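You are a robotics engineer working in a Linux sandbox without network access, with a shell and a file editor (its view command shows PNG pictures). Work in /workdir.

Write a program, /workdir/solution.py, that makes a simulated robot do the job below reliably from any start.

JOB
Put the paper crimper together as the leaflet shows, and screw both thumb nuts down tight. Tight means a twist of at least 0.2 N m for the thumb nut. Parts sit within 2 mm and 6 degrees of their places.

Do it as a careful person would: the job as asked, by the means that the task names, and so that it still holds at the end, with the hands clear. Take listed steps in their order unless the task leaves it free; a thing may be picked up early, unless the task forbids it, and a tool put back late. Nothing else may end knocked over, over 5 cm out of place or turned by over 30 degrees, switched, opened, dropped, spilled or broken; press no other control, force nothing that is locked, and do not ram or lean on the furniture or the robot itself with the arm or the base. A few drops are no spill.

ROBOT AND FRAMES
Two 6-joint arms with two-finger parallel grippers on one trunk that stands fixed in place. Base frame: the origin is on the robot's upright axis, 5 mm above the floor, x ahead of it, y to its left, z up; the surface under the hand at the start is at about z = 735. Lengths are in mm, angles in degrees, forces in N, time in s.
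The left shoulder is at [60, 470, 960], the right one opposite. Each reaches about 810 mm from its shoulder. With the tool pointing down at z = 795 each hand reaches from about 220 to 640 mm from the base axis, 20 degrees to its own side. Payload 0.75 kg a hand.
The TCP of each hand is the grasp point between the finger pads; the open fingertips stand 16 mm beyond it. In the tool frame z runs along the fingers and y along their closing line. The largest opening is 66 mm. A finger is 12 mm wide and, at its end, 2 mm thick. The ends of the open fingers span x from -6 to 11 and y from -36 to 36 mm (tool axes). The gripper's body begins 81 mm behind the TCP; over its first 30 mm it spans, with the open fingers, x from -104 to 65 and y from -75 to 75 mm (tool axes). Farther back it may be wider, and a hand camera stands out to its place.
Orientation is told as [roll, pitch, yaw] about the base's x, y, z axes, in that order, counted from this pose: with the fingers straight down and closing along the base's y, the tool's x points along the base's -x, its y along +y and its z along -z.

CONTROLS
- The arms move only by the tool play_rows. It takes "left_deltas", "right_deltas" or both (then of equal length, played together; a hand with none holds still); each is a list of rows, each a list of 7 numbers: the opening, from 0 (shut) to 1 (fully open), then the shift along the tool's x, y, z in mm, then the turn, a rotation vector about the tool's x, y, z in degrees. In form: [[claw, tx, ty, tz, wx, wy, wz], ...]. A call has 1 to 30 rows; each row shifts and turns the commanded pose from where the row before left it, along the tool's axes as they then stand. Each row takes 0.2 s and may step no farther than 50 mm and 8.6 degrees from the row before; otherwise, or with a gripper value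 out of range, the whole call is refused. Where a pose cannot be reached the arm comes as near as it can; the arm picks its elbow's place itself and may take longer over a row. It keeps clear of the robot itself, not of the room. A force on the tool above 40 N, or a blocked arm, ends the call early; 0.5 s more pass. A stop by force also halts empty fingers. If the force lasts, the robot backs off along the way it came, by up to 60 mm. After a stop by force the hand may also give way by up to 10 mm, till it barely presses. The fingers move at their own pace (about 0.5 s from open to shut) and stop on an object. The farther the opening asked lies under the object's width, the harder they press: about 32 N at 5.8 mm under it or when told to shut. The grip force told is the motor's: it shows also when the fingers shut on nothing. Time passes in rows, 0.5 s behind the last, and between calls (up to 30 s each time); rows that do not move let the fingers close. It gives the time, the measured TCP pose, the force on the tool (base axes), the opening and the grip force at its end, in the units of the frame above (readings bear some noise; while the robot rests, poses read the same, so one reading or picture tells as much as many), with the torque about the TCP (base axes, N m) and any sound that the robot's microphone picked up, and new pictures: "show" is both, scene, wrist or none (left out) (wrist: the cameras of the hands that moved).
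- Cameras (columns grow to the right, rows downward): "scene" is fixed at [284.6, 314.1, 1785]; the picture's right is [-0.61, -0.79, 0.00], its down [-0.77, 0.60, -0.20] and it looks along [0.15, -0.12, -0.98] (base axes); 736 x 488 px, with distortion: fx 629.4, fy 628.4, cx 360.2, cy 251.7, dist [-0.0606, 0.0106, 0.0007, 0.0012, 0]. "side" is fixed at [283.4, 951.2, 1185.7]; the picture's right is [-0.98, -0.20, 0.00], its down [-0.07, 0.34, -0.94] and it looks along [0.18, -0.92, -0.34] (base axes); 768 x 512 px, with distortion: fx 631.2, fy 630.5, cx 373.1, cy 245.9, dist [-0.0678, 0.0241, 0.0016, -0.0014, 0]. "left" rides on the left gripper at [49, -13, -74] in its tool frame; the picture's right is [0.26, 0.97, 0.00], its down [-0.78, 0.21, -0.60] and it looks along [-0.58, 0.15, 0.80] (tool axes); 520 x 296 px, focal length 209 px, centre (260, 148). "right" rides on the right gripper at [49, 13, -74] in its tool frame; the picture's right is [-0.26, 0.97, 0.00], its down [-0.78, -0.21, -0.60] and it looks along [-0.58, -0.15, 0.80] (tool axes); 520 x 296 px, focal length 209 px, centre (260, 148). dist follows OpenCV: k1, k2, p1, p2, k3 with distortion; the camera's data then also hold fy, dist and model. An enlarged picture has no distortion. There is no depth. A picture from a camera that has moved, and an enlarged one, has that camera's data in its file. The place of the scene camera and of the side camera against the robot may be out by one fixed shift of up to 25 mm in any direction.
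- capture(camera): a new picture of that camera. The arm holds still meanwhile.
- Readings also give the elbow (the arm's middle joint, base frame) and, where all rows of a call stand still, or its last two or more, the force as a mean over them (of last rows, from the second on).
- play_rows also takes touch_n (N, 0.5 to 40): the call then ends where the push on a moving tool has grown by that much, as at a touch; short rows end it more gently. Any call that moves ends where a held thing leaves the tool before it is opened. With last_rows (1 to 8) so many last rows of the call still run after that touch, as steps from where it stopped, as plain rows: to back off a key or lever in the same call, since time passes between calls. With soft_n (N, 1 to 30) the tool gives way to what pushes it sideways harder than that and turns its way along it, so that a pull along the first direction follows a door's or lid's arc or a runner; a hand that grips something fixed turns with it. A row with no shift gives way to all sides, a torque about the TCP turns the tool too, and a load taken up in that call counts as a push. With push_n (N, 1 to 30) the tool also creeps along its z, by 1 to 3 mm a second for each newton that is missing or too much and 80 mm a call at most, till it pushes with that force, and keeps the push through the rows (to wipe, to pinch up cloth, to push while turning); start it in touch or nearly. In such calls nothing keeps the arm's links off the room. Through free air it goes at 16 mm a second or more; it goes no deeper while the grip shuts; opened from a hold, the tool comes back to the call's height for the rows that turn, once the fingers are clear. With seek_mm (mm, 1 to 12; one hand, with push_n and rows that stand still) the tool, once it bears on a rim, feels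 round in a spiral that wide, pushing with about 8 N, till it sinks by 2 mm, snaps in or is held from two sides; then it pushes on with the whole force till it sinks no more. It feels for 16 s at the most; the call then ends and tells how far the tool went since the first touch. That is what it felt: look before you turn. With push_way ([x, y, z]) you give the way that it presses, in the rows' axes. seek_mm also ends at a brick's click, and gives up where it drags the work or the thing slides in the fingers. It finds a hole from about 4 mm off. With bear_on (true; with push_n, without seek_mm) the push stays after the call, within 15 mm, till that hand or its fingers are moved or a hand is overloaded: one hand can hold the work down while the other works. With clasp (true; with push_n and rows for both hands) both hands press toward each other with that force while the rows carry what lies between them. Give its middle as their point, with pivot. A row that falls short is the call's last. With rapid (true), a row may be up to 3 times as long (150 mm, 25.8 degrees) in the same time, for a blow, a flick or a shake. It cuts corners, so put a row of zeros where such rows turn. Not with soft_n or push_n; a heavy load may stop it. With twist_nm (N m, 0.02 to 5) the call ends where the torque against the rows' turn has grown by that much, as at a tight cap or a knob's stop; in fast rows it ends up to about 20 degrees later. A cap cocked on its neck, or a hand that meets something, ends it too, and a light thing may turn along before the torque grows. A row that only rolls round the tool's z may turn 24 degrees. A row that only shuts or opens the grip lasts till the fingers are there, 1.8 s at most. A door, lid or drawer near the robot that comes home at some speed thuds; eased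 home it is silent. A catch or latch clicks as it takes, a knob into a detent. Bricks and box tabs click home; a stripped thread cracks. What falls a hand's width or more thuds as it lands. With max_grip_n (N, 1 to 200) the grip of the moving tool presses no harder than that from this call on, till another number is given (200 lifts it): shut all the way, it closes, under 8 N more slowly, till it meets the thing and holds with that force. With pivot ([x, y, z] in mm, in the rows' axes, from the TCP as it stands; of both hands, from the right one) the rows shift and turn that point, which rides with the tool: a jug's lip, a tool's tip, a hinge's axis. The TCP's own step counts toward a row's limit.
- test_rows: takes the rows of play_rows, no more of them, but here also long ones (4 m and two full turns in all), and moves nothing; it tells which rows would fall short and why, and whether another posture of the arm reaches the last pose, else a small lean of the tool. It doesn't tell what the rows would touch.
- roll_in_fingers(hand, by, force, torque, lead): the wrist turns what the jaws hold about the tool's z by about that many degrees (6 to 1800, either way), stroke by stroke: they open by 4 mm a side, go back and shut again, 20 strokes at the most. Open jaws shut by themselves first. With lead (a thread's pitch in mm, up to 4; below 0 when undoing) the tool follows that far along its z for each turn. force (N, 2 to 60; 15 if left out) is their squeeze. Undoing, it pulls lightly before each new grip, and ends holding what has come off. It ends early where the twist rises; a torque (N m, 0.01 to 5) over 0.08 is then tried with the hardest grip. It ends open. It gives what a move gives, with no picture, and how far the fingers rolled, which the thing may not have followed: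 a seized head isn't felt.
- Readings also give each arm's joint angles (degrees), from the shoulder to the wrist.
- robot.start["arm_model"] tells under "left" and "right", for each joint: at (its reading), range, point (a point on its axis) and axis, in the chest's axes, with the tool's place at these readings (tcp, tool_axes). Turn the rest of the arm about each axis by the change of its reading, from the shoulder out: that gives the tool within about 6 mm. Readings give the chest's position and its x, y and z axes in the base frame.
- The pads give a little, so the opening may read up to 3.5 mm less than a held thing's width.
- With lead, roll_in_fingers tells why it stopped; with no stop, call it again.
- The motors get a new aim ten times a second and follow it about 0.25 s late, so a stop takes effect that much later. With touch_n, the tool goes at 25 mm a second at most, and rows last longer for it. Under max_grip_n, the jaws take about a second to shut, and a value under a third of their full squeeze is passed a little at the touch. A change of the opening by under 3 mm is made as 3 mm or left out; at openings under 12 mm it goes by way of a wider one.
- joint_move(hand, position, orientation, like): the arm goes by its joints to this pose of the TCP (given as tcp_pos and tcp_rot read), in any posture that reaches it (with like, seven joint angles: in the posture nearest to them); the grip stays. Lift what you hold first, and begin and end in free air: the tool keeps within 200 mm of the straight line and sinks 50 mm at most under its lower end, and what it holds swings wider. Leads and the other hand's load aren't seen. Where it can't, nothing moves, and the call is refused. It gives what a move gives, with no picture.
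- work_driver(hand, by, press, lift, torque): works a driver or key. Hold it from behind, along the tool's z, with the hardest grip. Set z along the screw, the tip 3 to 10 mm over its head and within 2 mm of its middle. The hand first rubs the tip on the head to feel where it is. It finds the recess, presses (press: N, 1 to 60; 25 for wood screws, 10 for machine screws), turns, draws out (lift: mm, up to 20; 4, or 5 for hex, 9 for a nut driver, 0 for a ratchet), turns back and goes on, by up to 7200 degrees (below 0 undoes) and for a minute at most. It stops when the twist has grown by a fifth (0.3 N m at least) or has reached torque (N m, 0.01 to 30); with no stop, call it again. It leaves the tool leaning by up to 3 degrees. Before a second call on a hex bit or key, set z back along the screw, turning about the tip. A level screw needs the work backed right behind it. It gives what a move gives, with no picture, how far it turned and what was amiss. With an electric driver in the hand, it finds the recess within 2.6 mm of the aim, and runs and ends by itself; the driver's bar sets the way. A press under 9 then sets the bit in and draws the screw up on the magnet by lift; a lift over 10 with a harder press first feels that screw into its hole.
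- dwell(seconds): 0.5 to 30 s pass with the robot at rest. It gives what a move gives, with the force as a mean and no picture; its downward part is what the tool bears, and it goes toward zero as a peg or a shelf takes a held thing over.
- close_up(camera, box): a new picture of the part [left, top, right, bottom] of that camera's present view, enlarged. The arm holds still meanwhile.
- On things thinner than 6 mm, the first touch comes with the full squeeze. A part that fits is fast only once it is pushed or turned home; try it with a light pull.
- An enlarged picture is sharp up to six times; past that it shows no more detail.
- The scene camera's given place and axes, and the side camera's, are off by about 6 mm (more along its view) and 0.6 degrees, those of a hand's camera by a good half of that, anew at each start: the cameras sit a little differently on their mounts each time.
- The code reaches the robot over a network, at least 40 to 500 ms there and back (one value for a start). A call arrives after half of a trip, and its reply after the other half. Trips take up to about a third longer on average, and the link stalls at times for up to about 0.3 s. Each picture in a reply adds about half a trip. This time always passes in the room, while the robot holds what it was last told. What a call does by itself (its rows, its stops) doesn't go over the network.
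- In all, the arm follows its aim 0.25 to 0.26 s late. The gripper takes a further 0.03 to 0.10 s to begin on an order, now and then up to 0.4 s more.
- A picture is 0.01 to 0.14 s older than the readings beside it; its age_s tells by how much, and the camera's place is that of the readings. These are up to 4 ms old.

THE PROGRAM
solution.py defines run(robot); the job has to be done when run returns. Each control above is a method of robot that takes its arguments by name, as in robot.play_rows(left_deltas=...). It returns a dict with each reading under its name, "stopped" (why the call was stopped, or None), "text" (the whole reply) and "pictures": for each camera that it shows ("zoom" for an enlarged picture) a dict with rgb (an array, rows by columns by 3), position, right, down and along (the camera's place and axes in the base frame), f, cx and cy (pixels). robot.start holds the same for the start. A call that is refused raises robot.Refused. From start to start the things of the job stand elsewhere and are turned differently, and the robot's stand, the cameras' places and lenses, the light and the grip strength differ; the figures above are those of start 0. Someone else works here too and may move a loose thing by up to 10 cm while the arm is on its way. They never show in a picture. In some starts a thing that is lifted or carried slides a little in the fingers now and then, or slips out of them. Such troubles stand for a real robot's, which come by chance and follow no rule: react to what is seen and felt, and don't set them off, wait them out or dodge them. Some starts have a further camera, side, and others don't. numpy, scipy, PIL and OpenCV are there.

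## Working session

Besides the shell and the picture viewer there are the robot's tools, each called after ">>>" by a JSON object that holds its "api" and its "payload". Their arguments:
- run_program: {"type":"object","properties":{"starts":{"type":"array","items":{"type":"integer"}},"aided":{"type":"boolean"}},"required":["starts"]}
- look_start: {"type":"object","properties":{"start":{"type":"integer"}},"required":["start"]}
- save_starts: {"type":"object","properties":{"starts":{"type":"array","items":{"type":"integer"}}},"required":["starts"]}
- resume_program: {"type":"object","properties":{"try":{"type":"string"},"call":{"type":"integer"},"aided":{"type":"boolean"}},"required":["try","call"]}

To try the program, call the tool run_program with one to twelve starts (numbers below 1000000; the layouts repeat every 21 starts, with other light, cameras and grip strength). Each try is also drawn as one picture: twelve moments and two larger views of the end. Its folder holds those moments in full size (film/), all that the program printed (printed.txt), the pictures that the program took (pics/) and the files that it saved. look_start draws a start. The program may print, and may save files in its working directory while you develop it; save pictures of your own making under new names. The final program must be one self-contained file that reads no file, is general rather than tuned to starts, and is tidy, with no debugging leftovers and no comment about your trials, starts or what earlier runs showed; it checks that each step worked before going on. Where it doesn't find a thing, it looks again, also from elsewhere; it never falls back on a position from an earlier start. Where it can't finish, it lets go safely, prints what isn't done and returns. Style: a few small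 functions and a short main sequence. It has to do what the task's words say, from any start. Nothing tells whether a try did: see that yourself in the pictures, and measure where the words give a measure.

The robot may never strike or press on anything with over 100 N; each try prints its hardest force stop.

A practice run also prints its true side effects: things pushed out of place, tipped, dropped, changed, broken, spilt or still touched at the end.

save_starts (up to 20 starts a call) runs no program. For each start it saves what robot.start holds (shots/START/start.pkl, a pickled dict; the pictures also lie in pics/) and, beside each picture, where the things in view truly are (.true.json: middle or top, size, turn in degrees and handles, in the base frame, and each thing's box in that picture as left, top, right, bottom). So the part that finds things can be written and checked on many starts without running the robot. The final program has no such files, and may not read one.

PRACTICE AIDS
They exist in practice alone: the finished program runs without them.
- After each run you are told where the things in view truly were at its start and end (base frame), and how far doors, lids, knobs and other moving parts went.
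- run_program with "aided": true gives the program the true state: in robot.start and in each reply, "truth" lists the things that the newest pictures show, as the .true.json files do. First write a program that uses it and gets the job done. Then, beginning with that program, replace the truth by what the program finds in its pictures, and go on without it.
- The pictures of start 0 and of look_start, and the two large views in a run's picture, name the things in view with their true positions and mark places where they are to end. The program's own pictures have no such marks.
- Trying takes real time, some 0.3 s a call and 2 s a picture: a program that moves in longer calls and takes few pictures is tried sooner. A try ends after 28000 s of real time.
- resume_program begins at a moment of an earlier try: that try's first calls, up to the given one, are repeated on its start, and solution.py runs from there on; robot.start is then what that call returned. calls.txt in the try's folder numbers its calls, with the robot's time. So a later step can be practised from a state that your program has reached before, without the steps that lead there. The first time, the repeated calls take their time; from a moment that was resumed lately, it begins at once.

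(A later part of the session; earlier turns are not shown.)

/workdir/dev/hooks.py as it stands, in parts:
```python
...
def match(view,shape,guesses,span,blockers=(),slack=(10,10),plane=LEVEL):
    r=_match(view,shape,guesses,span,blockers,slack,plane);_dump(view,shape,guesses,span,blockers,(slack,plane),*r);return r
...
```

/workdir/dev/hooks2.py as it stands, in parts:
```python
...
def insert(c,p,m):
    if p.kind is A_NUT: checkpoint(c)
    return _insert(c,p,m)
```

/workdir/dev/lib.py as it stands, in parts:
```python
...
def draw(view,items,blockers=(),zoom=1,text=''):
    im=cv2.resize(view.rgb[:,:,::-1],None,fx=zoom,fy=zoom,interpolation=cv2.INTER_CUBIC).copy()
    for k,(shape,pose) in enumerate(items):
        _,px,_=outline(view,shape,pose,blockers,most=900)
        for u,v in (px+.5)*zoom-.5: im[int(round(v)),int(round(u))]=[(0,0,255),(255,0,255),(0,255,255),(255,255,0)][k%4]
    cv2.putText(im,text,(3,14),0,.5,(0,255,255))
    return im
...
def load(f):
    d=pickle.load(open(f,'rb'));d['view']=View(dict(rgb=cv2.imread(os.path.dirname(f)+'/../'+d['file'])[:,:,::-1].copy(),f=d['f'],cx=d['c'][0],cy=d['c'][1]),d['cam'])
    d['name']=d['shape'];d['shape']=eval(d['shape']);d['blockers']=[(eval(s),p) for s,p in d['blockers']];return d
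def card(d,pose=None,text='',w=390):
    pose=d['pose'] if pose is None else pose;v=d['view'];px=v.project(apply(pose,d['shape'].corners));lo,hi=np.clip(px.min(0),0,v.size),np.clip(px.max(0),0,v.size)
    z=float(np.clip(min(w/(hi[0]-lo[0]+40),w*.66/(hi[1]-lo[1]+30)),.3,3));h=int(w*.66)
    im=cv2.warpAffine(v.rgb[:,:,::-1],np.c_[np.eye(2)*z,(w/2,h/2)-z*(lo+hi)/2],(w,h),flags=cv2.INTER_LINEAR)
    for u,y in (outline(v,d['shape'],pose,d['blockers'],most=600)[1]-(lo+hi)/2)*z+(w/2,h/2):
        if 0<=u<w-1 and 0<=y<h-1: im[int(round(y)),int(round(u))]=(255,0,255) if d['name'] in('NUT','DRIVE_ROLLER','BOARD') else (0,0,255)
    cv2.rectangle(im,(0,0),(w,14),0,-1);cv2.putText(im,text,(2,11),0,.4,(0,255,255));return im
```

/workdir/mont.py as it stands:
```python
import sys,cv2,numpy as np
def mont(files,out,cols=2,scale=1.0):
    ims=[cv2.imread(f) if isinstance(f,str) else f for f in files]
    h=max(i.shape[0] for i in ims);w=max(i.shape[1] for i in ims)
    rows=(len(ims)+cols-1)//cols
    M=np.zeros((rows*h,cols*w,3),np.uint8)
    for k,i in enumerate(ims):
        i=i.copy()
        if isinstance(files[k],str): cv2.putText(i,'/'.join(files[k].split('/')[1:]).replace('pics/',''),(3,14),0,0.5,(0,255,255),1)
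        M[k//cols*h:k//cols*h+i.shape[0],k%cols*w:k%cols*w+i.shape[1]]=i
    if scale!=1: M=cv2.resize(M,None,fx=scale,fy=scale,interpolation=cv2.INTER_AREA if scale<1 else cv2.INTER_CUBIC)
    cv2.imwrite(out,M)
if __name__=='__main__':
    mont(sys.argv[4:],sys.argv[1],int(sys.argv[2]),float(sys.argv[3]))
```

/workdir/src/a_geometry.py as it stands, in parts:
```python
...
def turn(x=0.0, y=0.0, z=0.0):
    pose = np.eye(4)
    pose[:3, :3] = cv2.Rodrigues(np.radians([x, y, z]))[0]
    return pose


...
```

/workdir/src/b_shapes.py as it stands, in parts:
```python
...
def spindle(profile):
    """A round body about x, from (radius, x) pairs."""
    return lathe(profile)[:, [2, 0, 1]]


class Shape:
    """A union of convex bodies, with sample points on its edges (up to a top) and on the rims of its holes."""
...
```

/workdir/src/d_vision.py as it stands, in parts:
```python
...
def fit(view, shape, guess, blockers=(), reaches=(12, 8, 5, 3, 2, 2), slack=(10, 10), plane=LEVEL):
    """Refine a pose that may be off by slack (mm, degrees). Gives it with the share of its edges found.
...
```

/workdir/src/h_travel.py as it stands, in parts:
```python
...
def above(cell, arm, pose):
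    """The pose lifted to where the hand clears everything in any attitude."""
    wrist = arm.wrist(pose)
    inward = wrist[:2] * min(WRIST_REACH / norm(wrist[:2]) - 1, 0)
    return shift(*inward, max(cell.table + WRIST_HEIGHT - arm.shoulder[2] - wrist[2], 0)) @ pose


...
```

```bash
cd /workdir; grep STOP runs/017_*/log.txt | cut -c1-420; grep -E "SET_DOWN|PICK|FAILED|MISS" runs/017_start11/log.txt | cut -c1-200; grep -E "INSERT|  hold" runs/017_start{0,16}/log.txt | cut -d: -f2 | cut -c1-90 | awk '{printf "%s%s", $0, (NR%3?"  ":"\n")}' | sed 's/  */ /g'; cat > /tmp/m.py <<'EOF'
import sys;sys.path.insert(0,'/workdir/dev')
from lib import *
ims=[]
for s in (0,16):
    for f in sorted(glob.glob(f'/workdir/runs/017_start{s}/dbg/*.pkl'))[-3:]:
        d=load(f);ims.append(card(d,text=f[-22:]+f" {d['score']:.2f}",w=500))
for f in sorted(glob.glob(f'/workdir/runs/017_start11/dbg/*DRIVE*.pkl'))[-3:]:
    d=load(f);ims.append(cv2.resize(draw(d['view'],[(d['shape'],d['pose'])],text=f[-22:]+f" {d['score']:.2f}"),(500,330)))
mont(ims,'/workdir/v/a.png',3)
EOF
python /tmp/m.py
```

```text
runs/017_start5/log.txt:[63] play_rows STOP None | left hand out of reach, approached as far as the arm can: row 5 (row 5: joint 6 at its end (1 is at the shoulder); short by 10.0 mm and 0.0 degrees) / left joints allow a turn about the tool's z of: [0.0, -350.0]
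[100] PICK drive roller: [547.4 -19.  773.4] yaw -85.7 tilt 0.0 err [-4.8  2.7 -1.6] true yaw 93.0 tilt 90 | right lean 22 w 29 cost 2 final False t 126.9
[115] SET_DOWN [310.  -30.  762.9] yaw -120.0 tilt 20.0 t 154.3
[129] PICK drive roller: [309.8 -28.8 762.3] yaw -118.1 tilt 20.0 err [-7.1  2.   2.3] true yaw 165.0 tilt 86 | left lean 0 w 29 cost 0 final True t 182.4
[133]   sight FAILED drive roller dbg 70 0.39
[156]    drive roller: MISSING
[111] hold [6.9 0. 9.7] 2.1 [112] INSERT open 28.4 slip [-0.9 0.2 -0.6 0. 1.9 0.7] t 128.6 [116] hold [ 6.8 0. 10. ] 1.4
[120] hold [6.9 0. 9.2] 1.9 [128] hold [ 6. 0. 13.5] -1.8 [132] hold [7. 0. 9.3] 2.2
[136] hold [7. 0. 8.9] 2.5 [140] hold [ 7. -0. 8.8] 2.7 [144] hold [ 7.2 -0. 8.7] 2.9
[148] hold [ 7.1 -0. 8.8] 2.9 [170] hold [ 2. -0. 7.7] 2.4 [171] INSERT open 28.4 slip [-1. -0.1 1.3 0. 2.4 0.2] t 196.9
[175] hold [ 2.1 -0. 8.1] 2.8 [179] hold [ 2.1 -0. 7.7] 2.5 [186] hold [ 2.1 -0. 7.5] 2.3
[190] hold [ 2.1 -0. 7.6] 2.3 [194] hold [ 2.1 -0. 7.6] 2.2 [265] INSERT open 18.5 slip [-0.1 1.1 0.1 0.7 -0.5 -0.1] t 332.6
[329] INSERT open 18.5 slip [-0.2 0.1 0.5 -0.5 0.6 0.3] t 438.1 [364] INSERT open 53.5 slip [-1.4 0.1 0.2 -0.1 0.1 0.1] t 485.9 [138] hold [-2. 0. 11.] -25.3
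[143] hold [-2.5 0. 10. ] -24.6 [164] hold [ 5.1 0. 12.3] -3.3 [165] INSERT open 28.4 slip [ 0.9 1.1 -3.1 0. -3.1 -1.1] t 267.6
[169] hold [ 5.1 0. 13. ] -3.7 [173] hold [ 5.1 0. 12.2] -3.1 [180] hold [ 5.2 0. 12.2] -2.6
[184] hold [ 5.2 -0. 12.1] -2.5 [188] hold [ 5.2 -0. 12. ] -2.3 [192] hold [ 5.2 -0. 11.9] -2.2
[196] hold [ 4.2 -0. 13.6] -4.4 [200] hold [ 2. -0. 20.1] -10.2 [228] hold [1.6 0. 7.1] -11.5
[233] hold [1.4 0. 7.2] -11.3 [256] hold [ 1.8 -0. 8.5] 1.4 [257] INSERT open 28.4 slip [-0.8 -0.1 0.5 0. 1.3 0.4] t 422.2
[261] hold [ 1.8 -0. 8.4] 1.4 [265] hold [ 1.8 -0. 8.5] 1.2 [274] hold [ 1.9 -0. 8.2] 1.5
[278] hold [ 1.9 -0. 8.2] 1.8 [282] hold [ 1.9 -0. 8.2] 2.0 [330] INSERT open 18.6 slip [ 0. 0.1 0.5 0.7 -0.7 0.5] t 553.2
[398] INSERT open 18.6 slip [ 0.1 0.1 -0.6 0.7 -0.9 0.5] t 685.3 [463] INSERT open 53.5 slip [-0. 0.1 0.4 -0.1 0.1 0.2] t 812.0 
```

View /workdir/v/a.png

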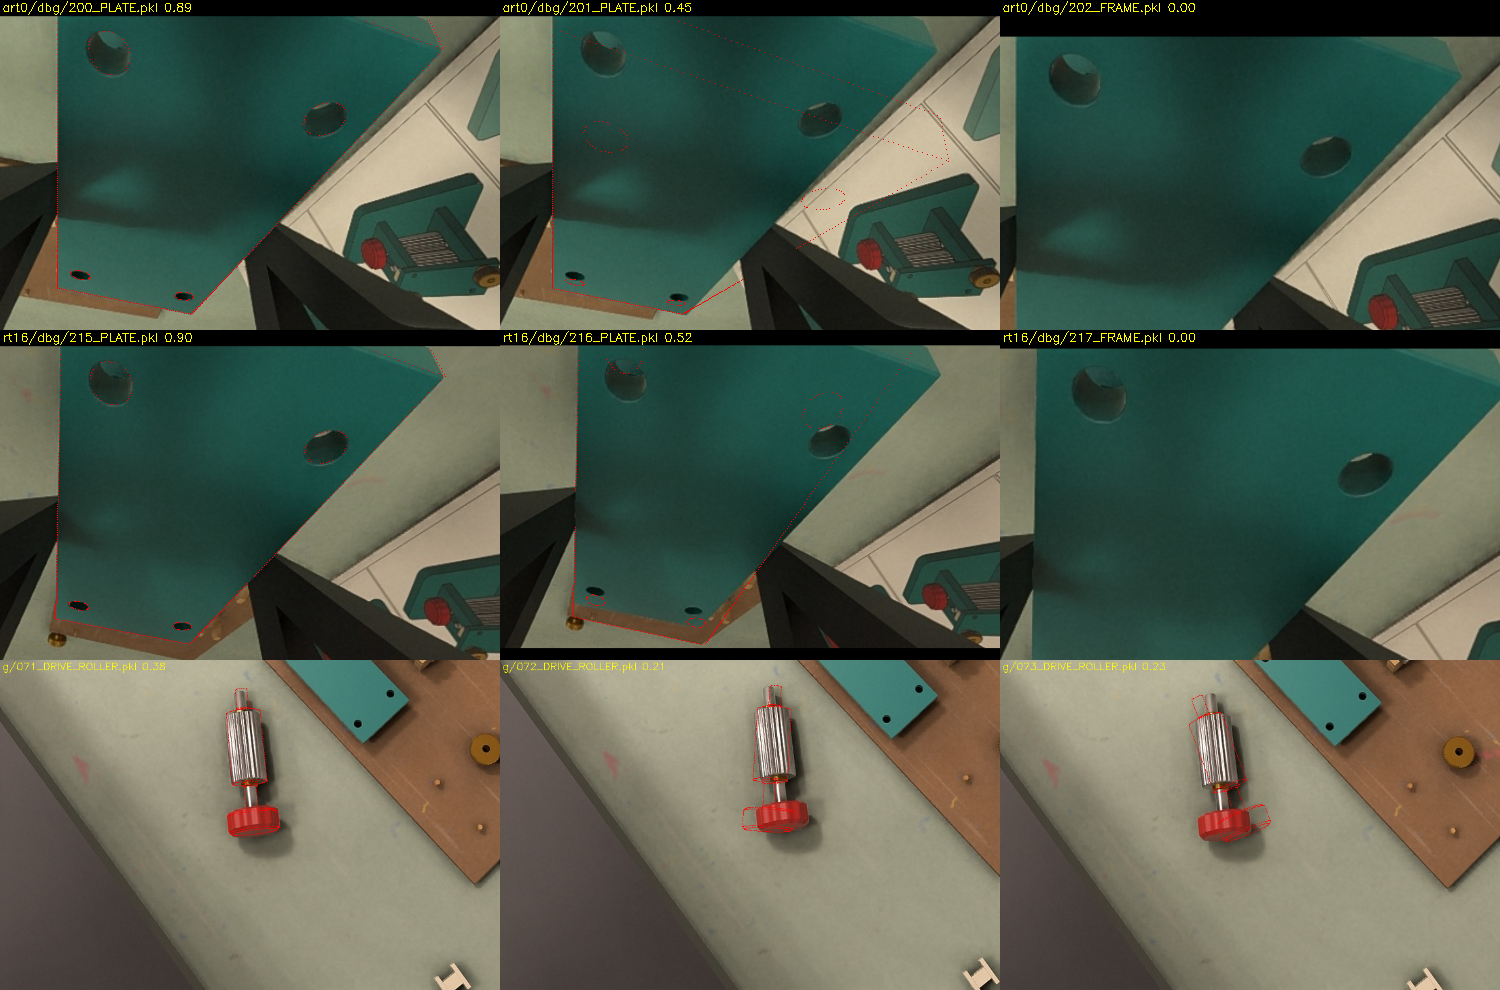

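```bash
cd /workdir
cat > /tmp/m.py <<'EOF'
import sys;sys.path.insert(0,'/workdir/dev')
from lib import *
ims=[]
COL=Shape([spindle([(6.4,30*s),(6.4,32.3*s),(5.35,33.3*s)]) for s in(-1,1)]+[spindle([(5,33.3*s),(5,50*s)]) for s in (-1,1)],0.3,rough=0.12)
for s in (0,16,11):
    for f in sorted(glob.glob(f'/workdir/runs/017_start{s}/dbg/*ROLLER.pkl')):
        if pickle.load(open(f,'rb'))['score']!=0: continue
        d=load(f);pl=d['slack'][1];tool=pl@turn(x=-90);o=f"{s} {d['call']} {(inv(tool)@d['pose']@[31*np.sign((inv(tool)@d['pose'])[0,0]),0,0,1])[[0,2]]}"
        for sh in (False,True):
            COL.shiny=sh;p,sc=match(d['view'],COL,d['guesses'],3,slack=(5,1),plane=pl);h=inv(tool)@p;o+=f" | {sc:.2f} {(h@[31*np.sign(h[0,0]),0,0,1])[:3]}"
            if not sh: q=p
        if (s,d['call']) in [(0,111),(0,120),(0,128),(0,175),(0,186),(16,138),(16,169),(16,180),(16,261)]: ims.append(card(d,q,text=o[:7],w=500))
        if len(sys.argv)>1 or d['call'] in(111,116,120,128,132,170,175,179,186,164,169,173,180,256,261,265): print(o)
mont(ims,'/workdir/v/a.png',3)
EOF
python /tmp/m.py
```

```text
0 180 [33.08  6.32] | 0.50 [33.22 -0.24  6.02] | 0.43 [33.04 -0.    6.93]
16 170 [36.02 15.01] | 0.63 [36.03 -0.29 15.58] | 0.58 [35.92 -0.   17.02]
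11 120 [25.7  3.8] | 0.41 [26.37  0.35  1.76] | 0.35 [26.05  0.    3.25]Traceback (most recent call last):
  File "/tmp/m.py", line 14, in <module>
    mont(ims,'/workdir/v/a.png',3)
    ~~~~^^^^^^^^^^^^^^^^^^^^^^^^^^
  File "/workdir/mont.py", line 4, in mont
    h=max(i.shape[0] for i in ims);w=max(i.shape[1] for i in ims)
ValueError: max() iterable argument is empty
```

View /workdir/v/a.png

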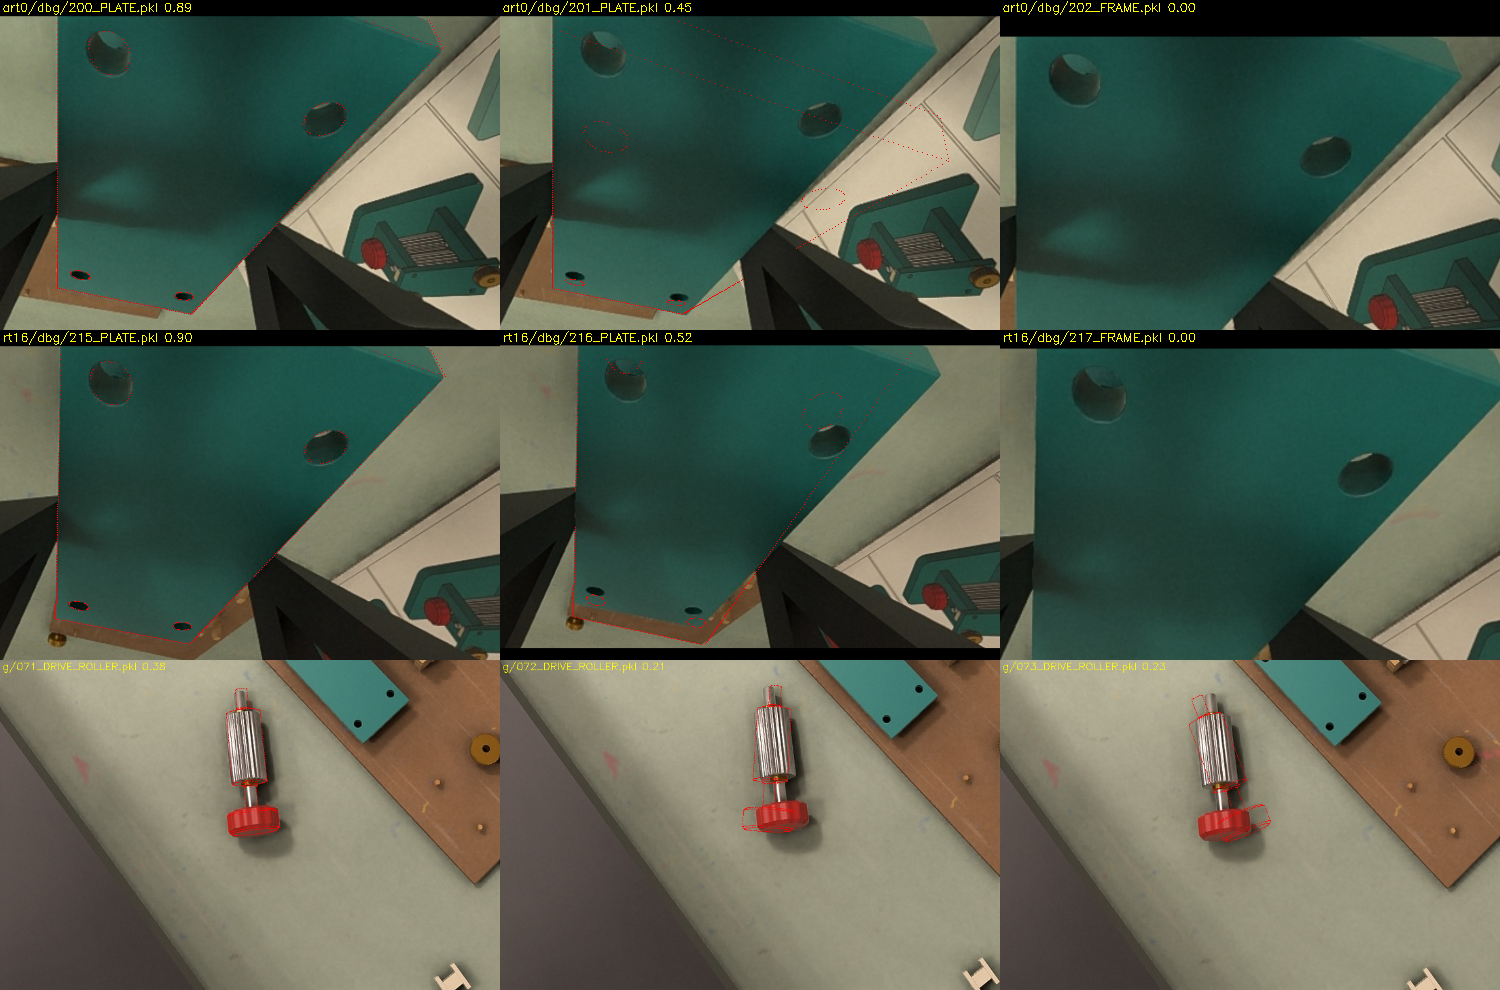

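```bash
cd /workdir && sed -i "s/d=load(f);pl=/d=load(f);d['call']-=1;pl=/" /tmp/m.py && python /tmp/m.py
```

```text
0 111 [37.88  8.54] | 0.55 [37.88 -0.17  9.94] | 0.49 [37.79 -0.   10.77]
0 116 [37.79  9.19] | 0.55 [37.81 -0.14 10.04] | 0.47 [37.76 -0.   10.56]
0 120 [37.89  8.16] | 0.55 [37.89 -0.14 10.14] | 0.51 [37.79 -0.   10.68]
0 128 [36.99 14.52] | 0.60 [37.56 -0.06  9.82] | 0.46 [37.42 -0.   12.03]
0 132 [37.95  8.04] | 0.51 [38.13 -0.67  7.4 ] | 0.46 [37.78 -0.   11.01]
0 170 [33.01  6.43] | 0.50 [32.71  0.43  8.8 ] | 0.48 [33.01 -0.    6.83]
0 175 [33.1   6.53] | 0.50 [32.79  0.38  8.66] | 0.46 [33.05 -0.    6.81]
0 179 [33.08  6.32] | 0.50 [33.22 -0.24  6.02] | 0.43 [33.04 -0.    6.93]
0 186 [33.1  6.2] | 0.50 [33.13 -0.16  6.36] | 0.53 [33.38 -0.    4.55]
16 164 [36.04 14.13] | 0.67 [35.98 -0.17 16.35] | 0.56 [35.89 -0.   17.46]
16 169 [36.02 15.01] | 0.63 [36.03 -0.29 15.58] | 0.58 [35.92 -0.   17.02]
16 173 [36.09 13.87] | 0.58 [36.06 -0.26 15.93] | 0.54 [35.97 -0.   17.12]
16 180 [36.17 13.64] | 0.59 [36.08 -0.21 16.  ] | 0.55 [35.99 -0.   17.11]
16 256 [32.77  7.73] | 0.51 [32.54  0.23 10.03] | 0.42 [32.66 -0.    9.13]
16 261 [32.79  7.66] | 0.50 [33.01 -0.55  6.74] | 0.50 [32.7  -0.    8.83]
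16 265 [32.78  7.84] | 0.52 [32.62  0.1   9.41] | 0.50 [32.67 -0.    8.9 ]
```

View /workdir/v/a.png

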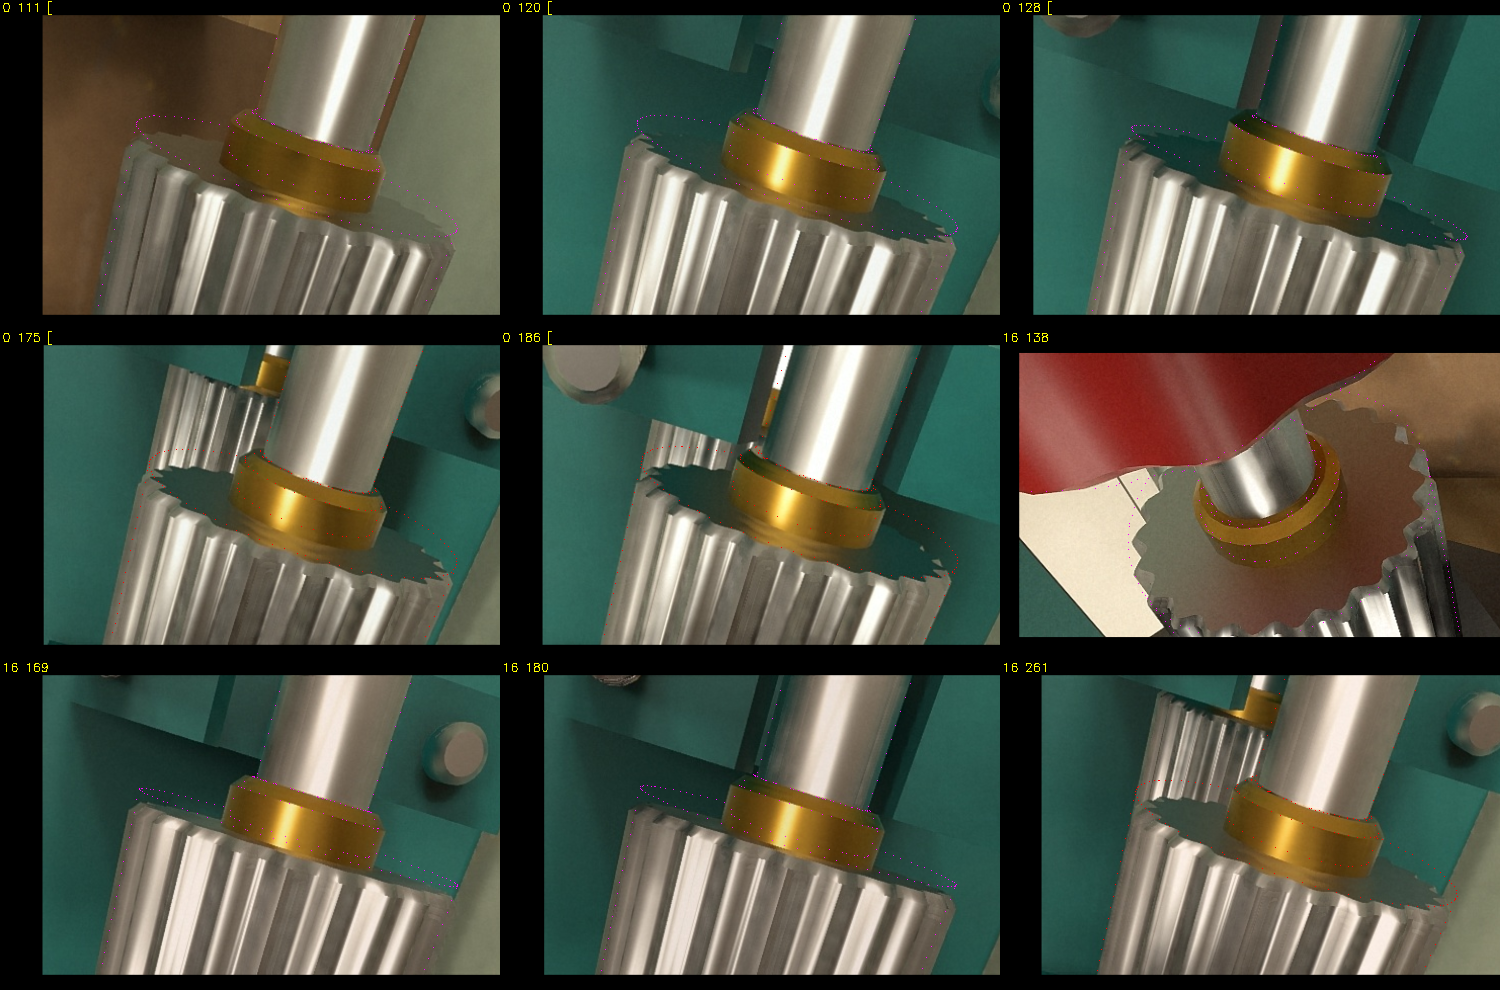

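```bash
cd /workdir && cat > /tmp/m.py <<'EOF'
import sys;sys.path.insert(0,'/workdir/dev')
from lib import *
Z=[];W=[]
for s in (0,16,11):
    for f in sorted(glob.glob(f'/workdir/runs/017_start{s}/dbg/*ROLLER.pkl')):
        d=pickle.load(open(f,'rb'))
        if d['score']==0 and d['call']-1 in(111,116,120,170,175,138,164,169,228,256,261,119): Z.append(load(f))
        elif len(d['guesses'])==1 and d['score']>.45 and ('examine' in d['by'] or 'take_hold' in d['by'] or 'pick' in d['by']): W.append(load(f))
def mk(knob,R,L,c,r,e,k0,k1,kr,sp=1.0,rough=.3):
    b=[spindle([(R-c,-L),(R,c-L),(R,L-c),(R-c,L)])]
    for s in(-1,1): b+=[spindle([(r,L*s),(r,(e-1)*s),(r-1,e*s)]),spindle([(5,e*s),(5,k0 if knob and s>0 else 50*s)])]
    return Shape(b+knob*[spindle([(kr-1.5,k0),(kr,k0+1.5),(kr,k1-1.5),(kr-1.5,k1)])],sp,rough=rough)
def ev(P,S,**k):
    sh={n:mk(n=='DRIVE_ROLLER',**P,**k) for n in('DRIVE_ROLLER','UPPER_ROLLER')}
    return np.mean([fit(d['view'],sh[d['name']],d['pose'],d['blockers'],(8,5,3,2),(1,1))[1] for d in S])
P=dict(R=14.5,L=29,c=.8,r=6.4,e=33.4,k0=54.5,k1=70.7,kr=20.8);print(len(Z),len(W))
for key,vals in dict(L=(28.5,29,29.5,30),R=(14,14.5,15),e=(33,33.5,34),k0=(54,55),k1=(70,71),kr=(20,21)).items():
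    print(key,[(v,round(ev({**P,key:v},Z,sp=.4,rough=.15),3) if key in 'LRe' else 0,round(ev({**P,key:v},W),3)) for v in vals],flush=True)
EOF
python /tmp/m.py | sed 's/np.float64//g'
```

```text
12 17
L [(28.5, (0.376), (0.458)), (29, (0.417), (0.49)), (29.5, (0.396), (0.504)), (30, (0.363), (0.48))]
R [(14, (0.404), (0.472)), (14.5, (0.417), (0.49)), (15, (0.433), (0.502))]
e [(33, (0.418), (0.494)), (33.5, (0.405), (0.487)), (34, (0.332), (0.462))]
k0 [(54, 0, (0.494)), (55, 0, (0.486))]
k1 [(70, 0, (0.489)), (71, 0, (0.493))]
kr [(20, 0, (0.483)), (21, 0, (0.493))]
```

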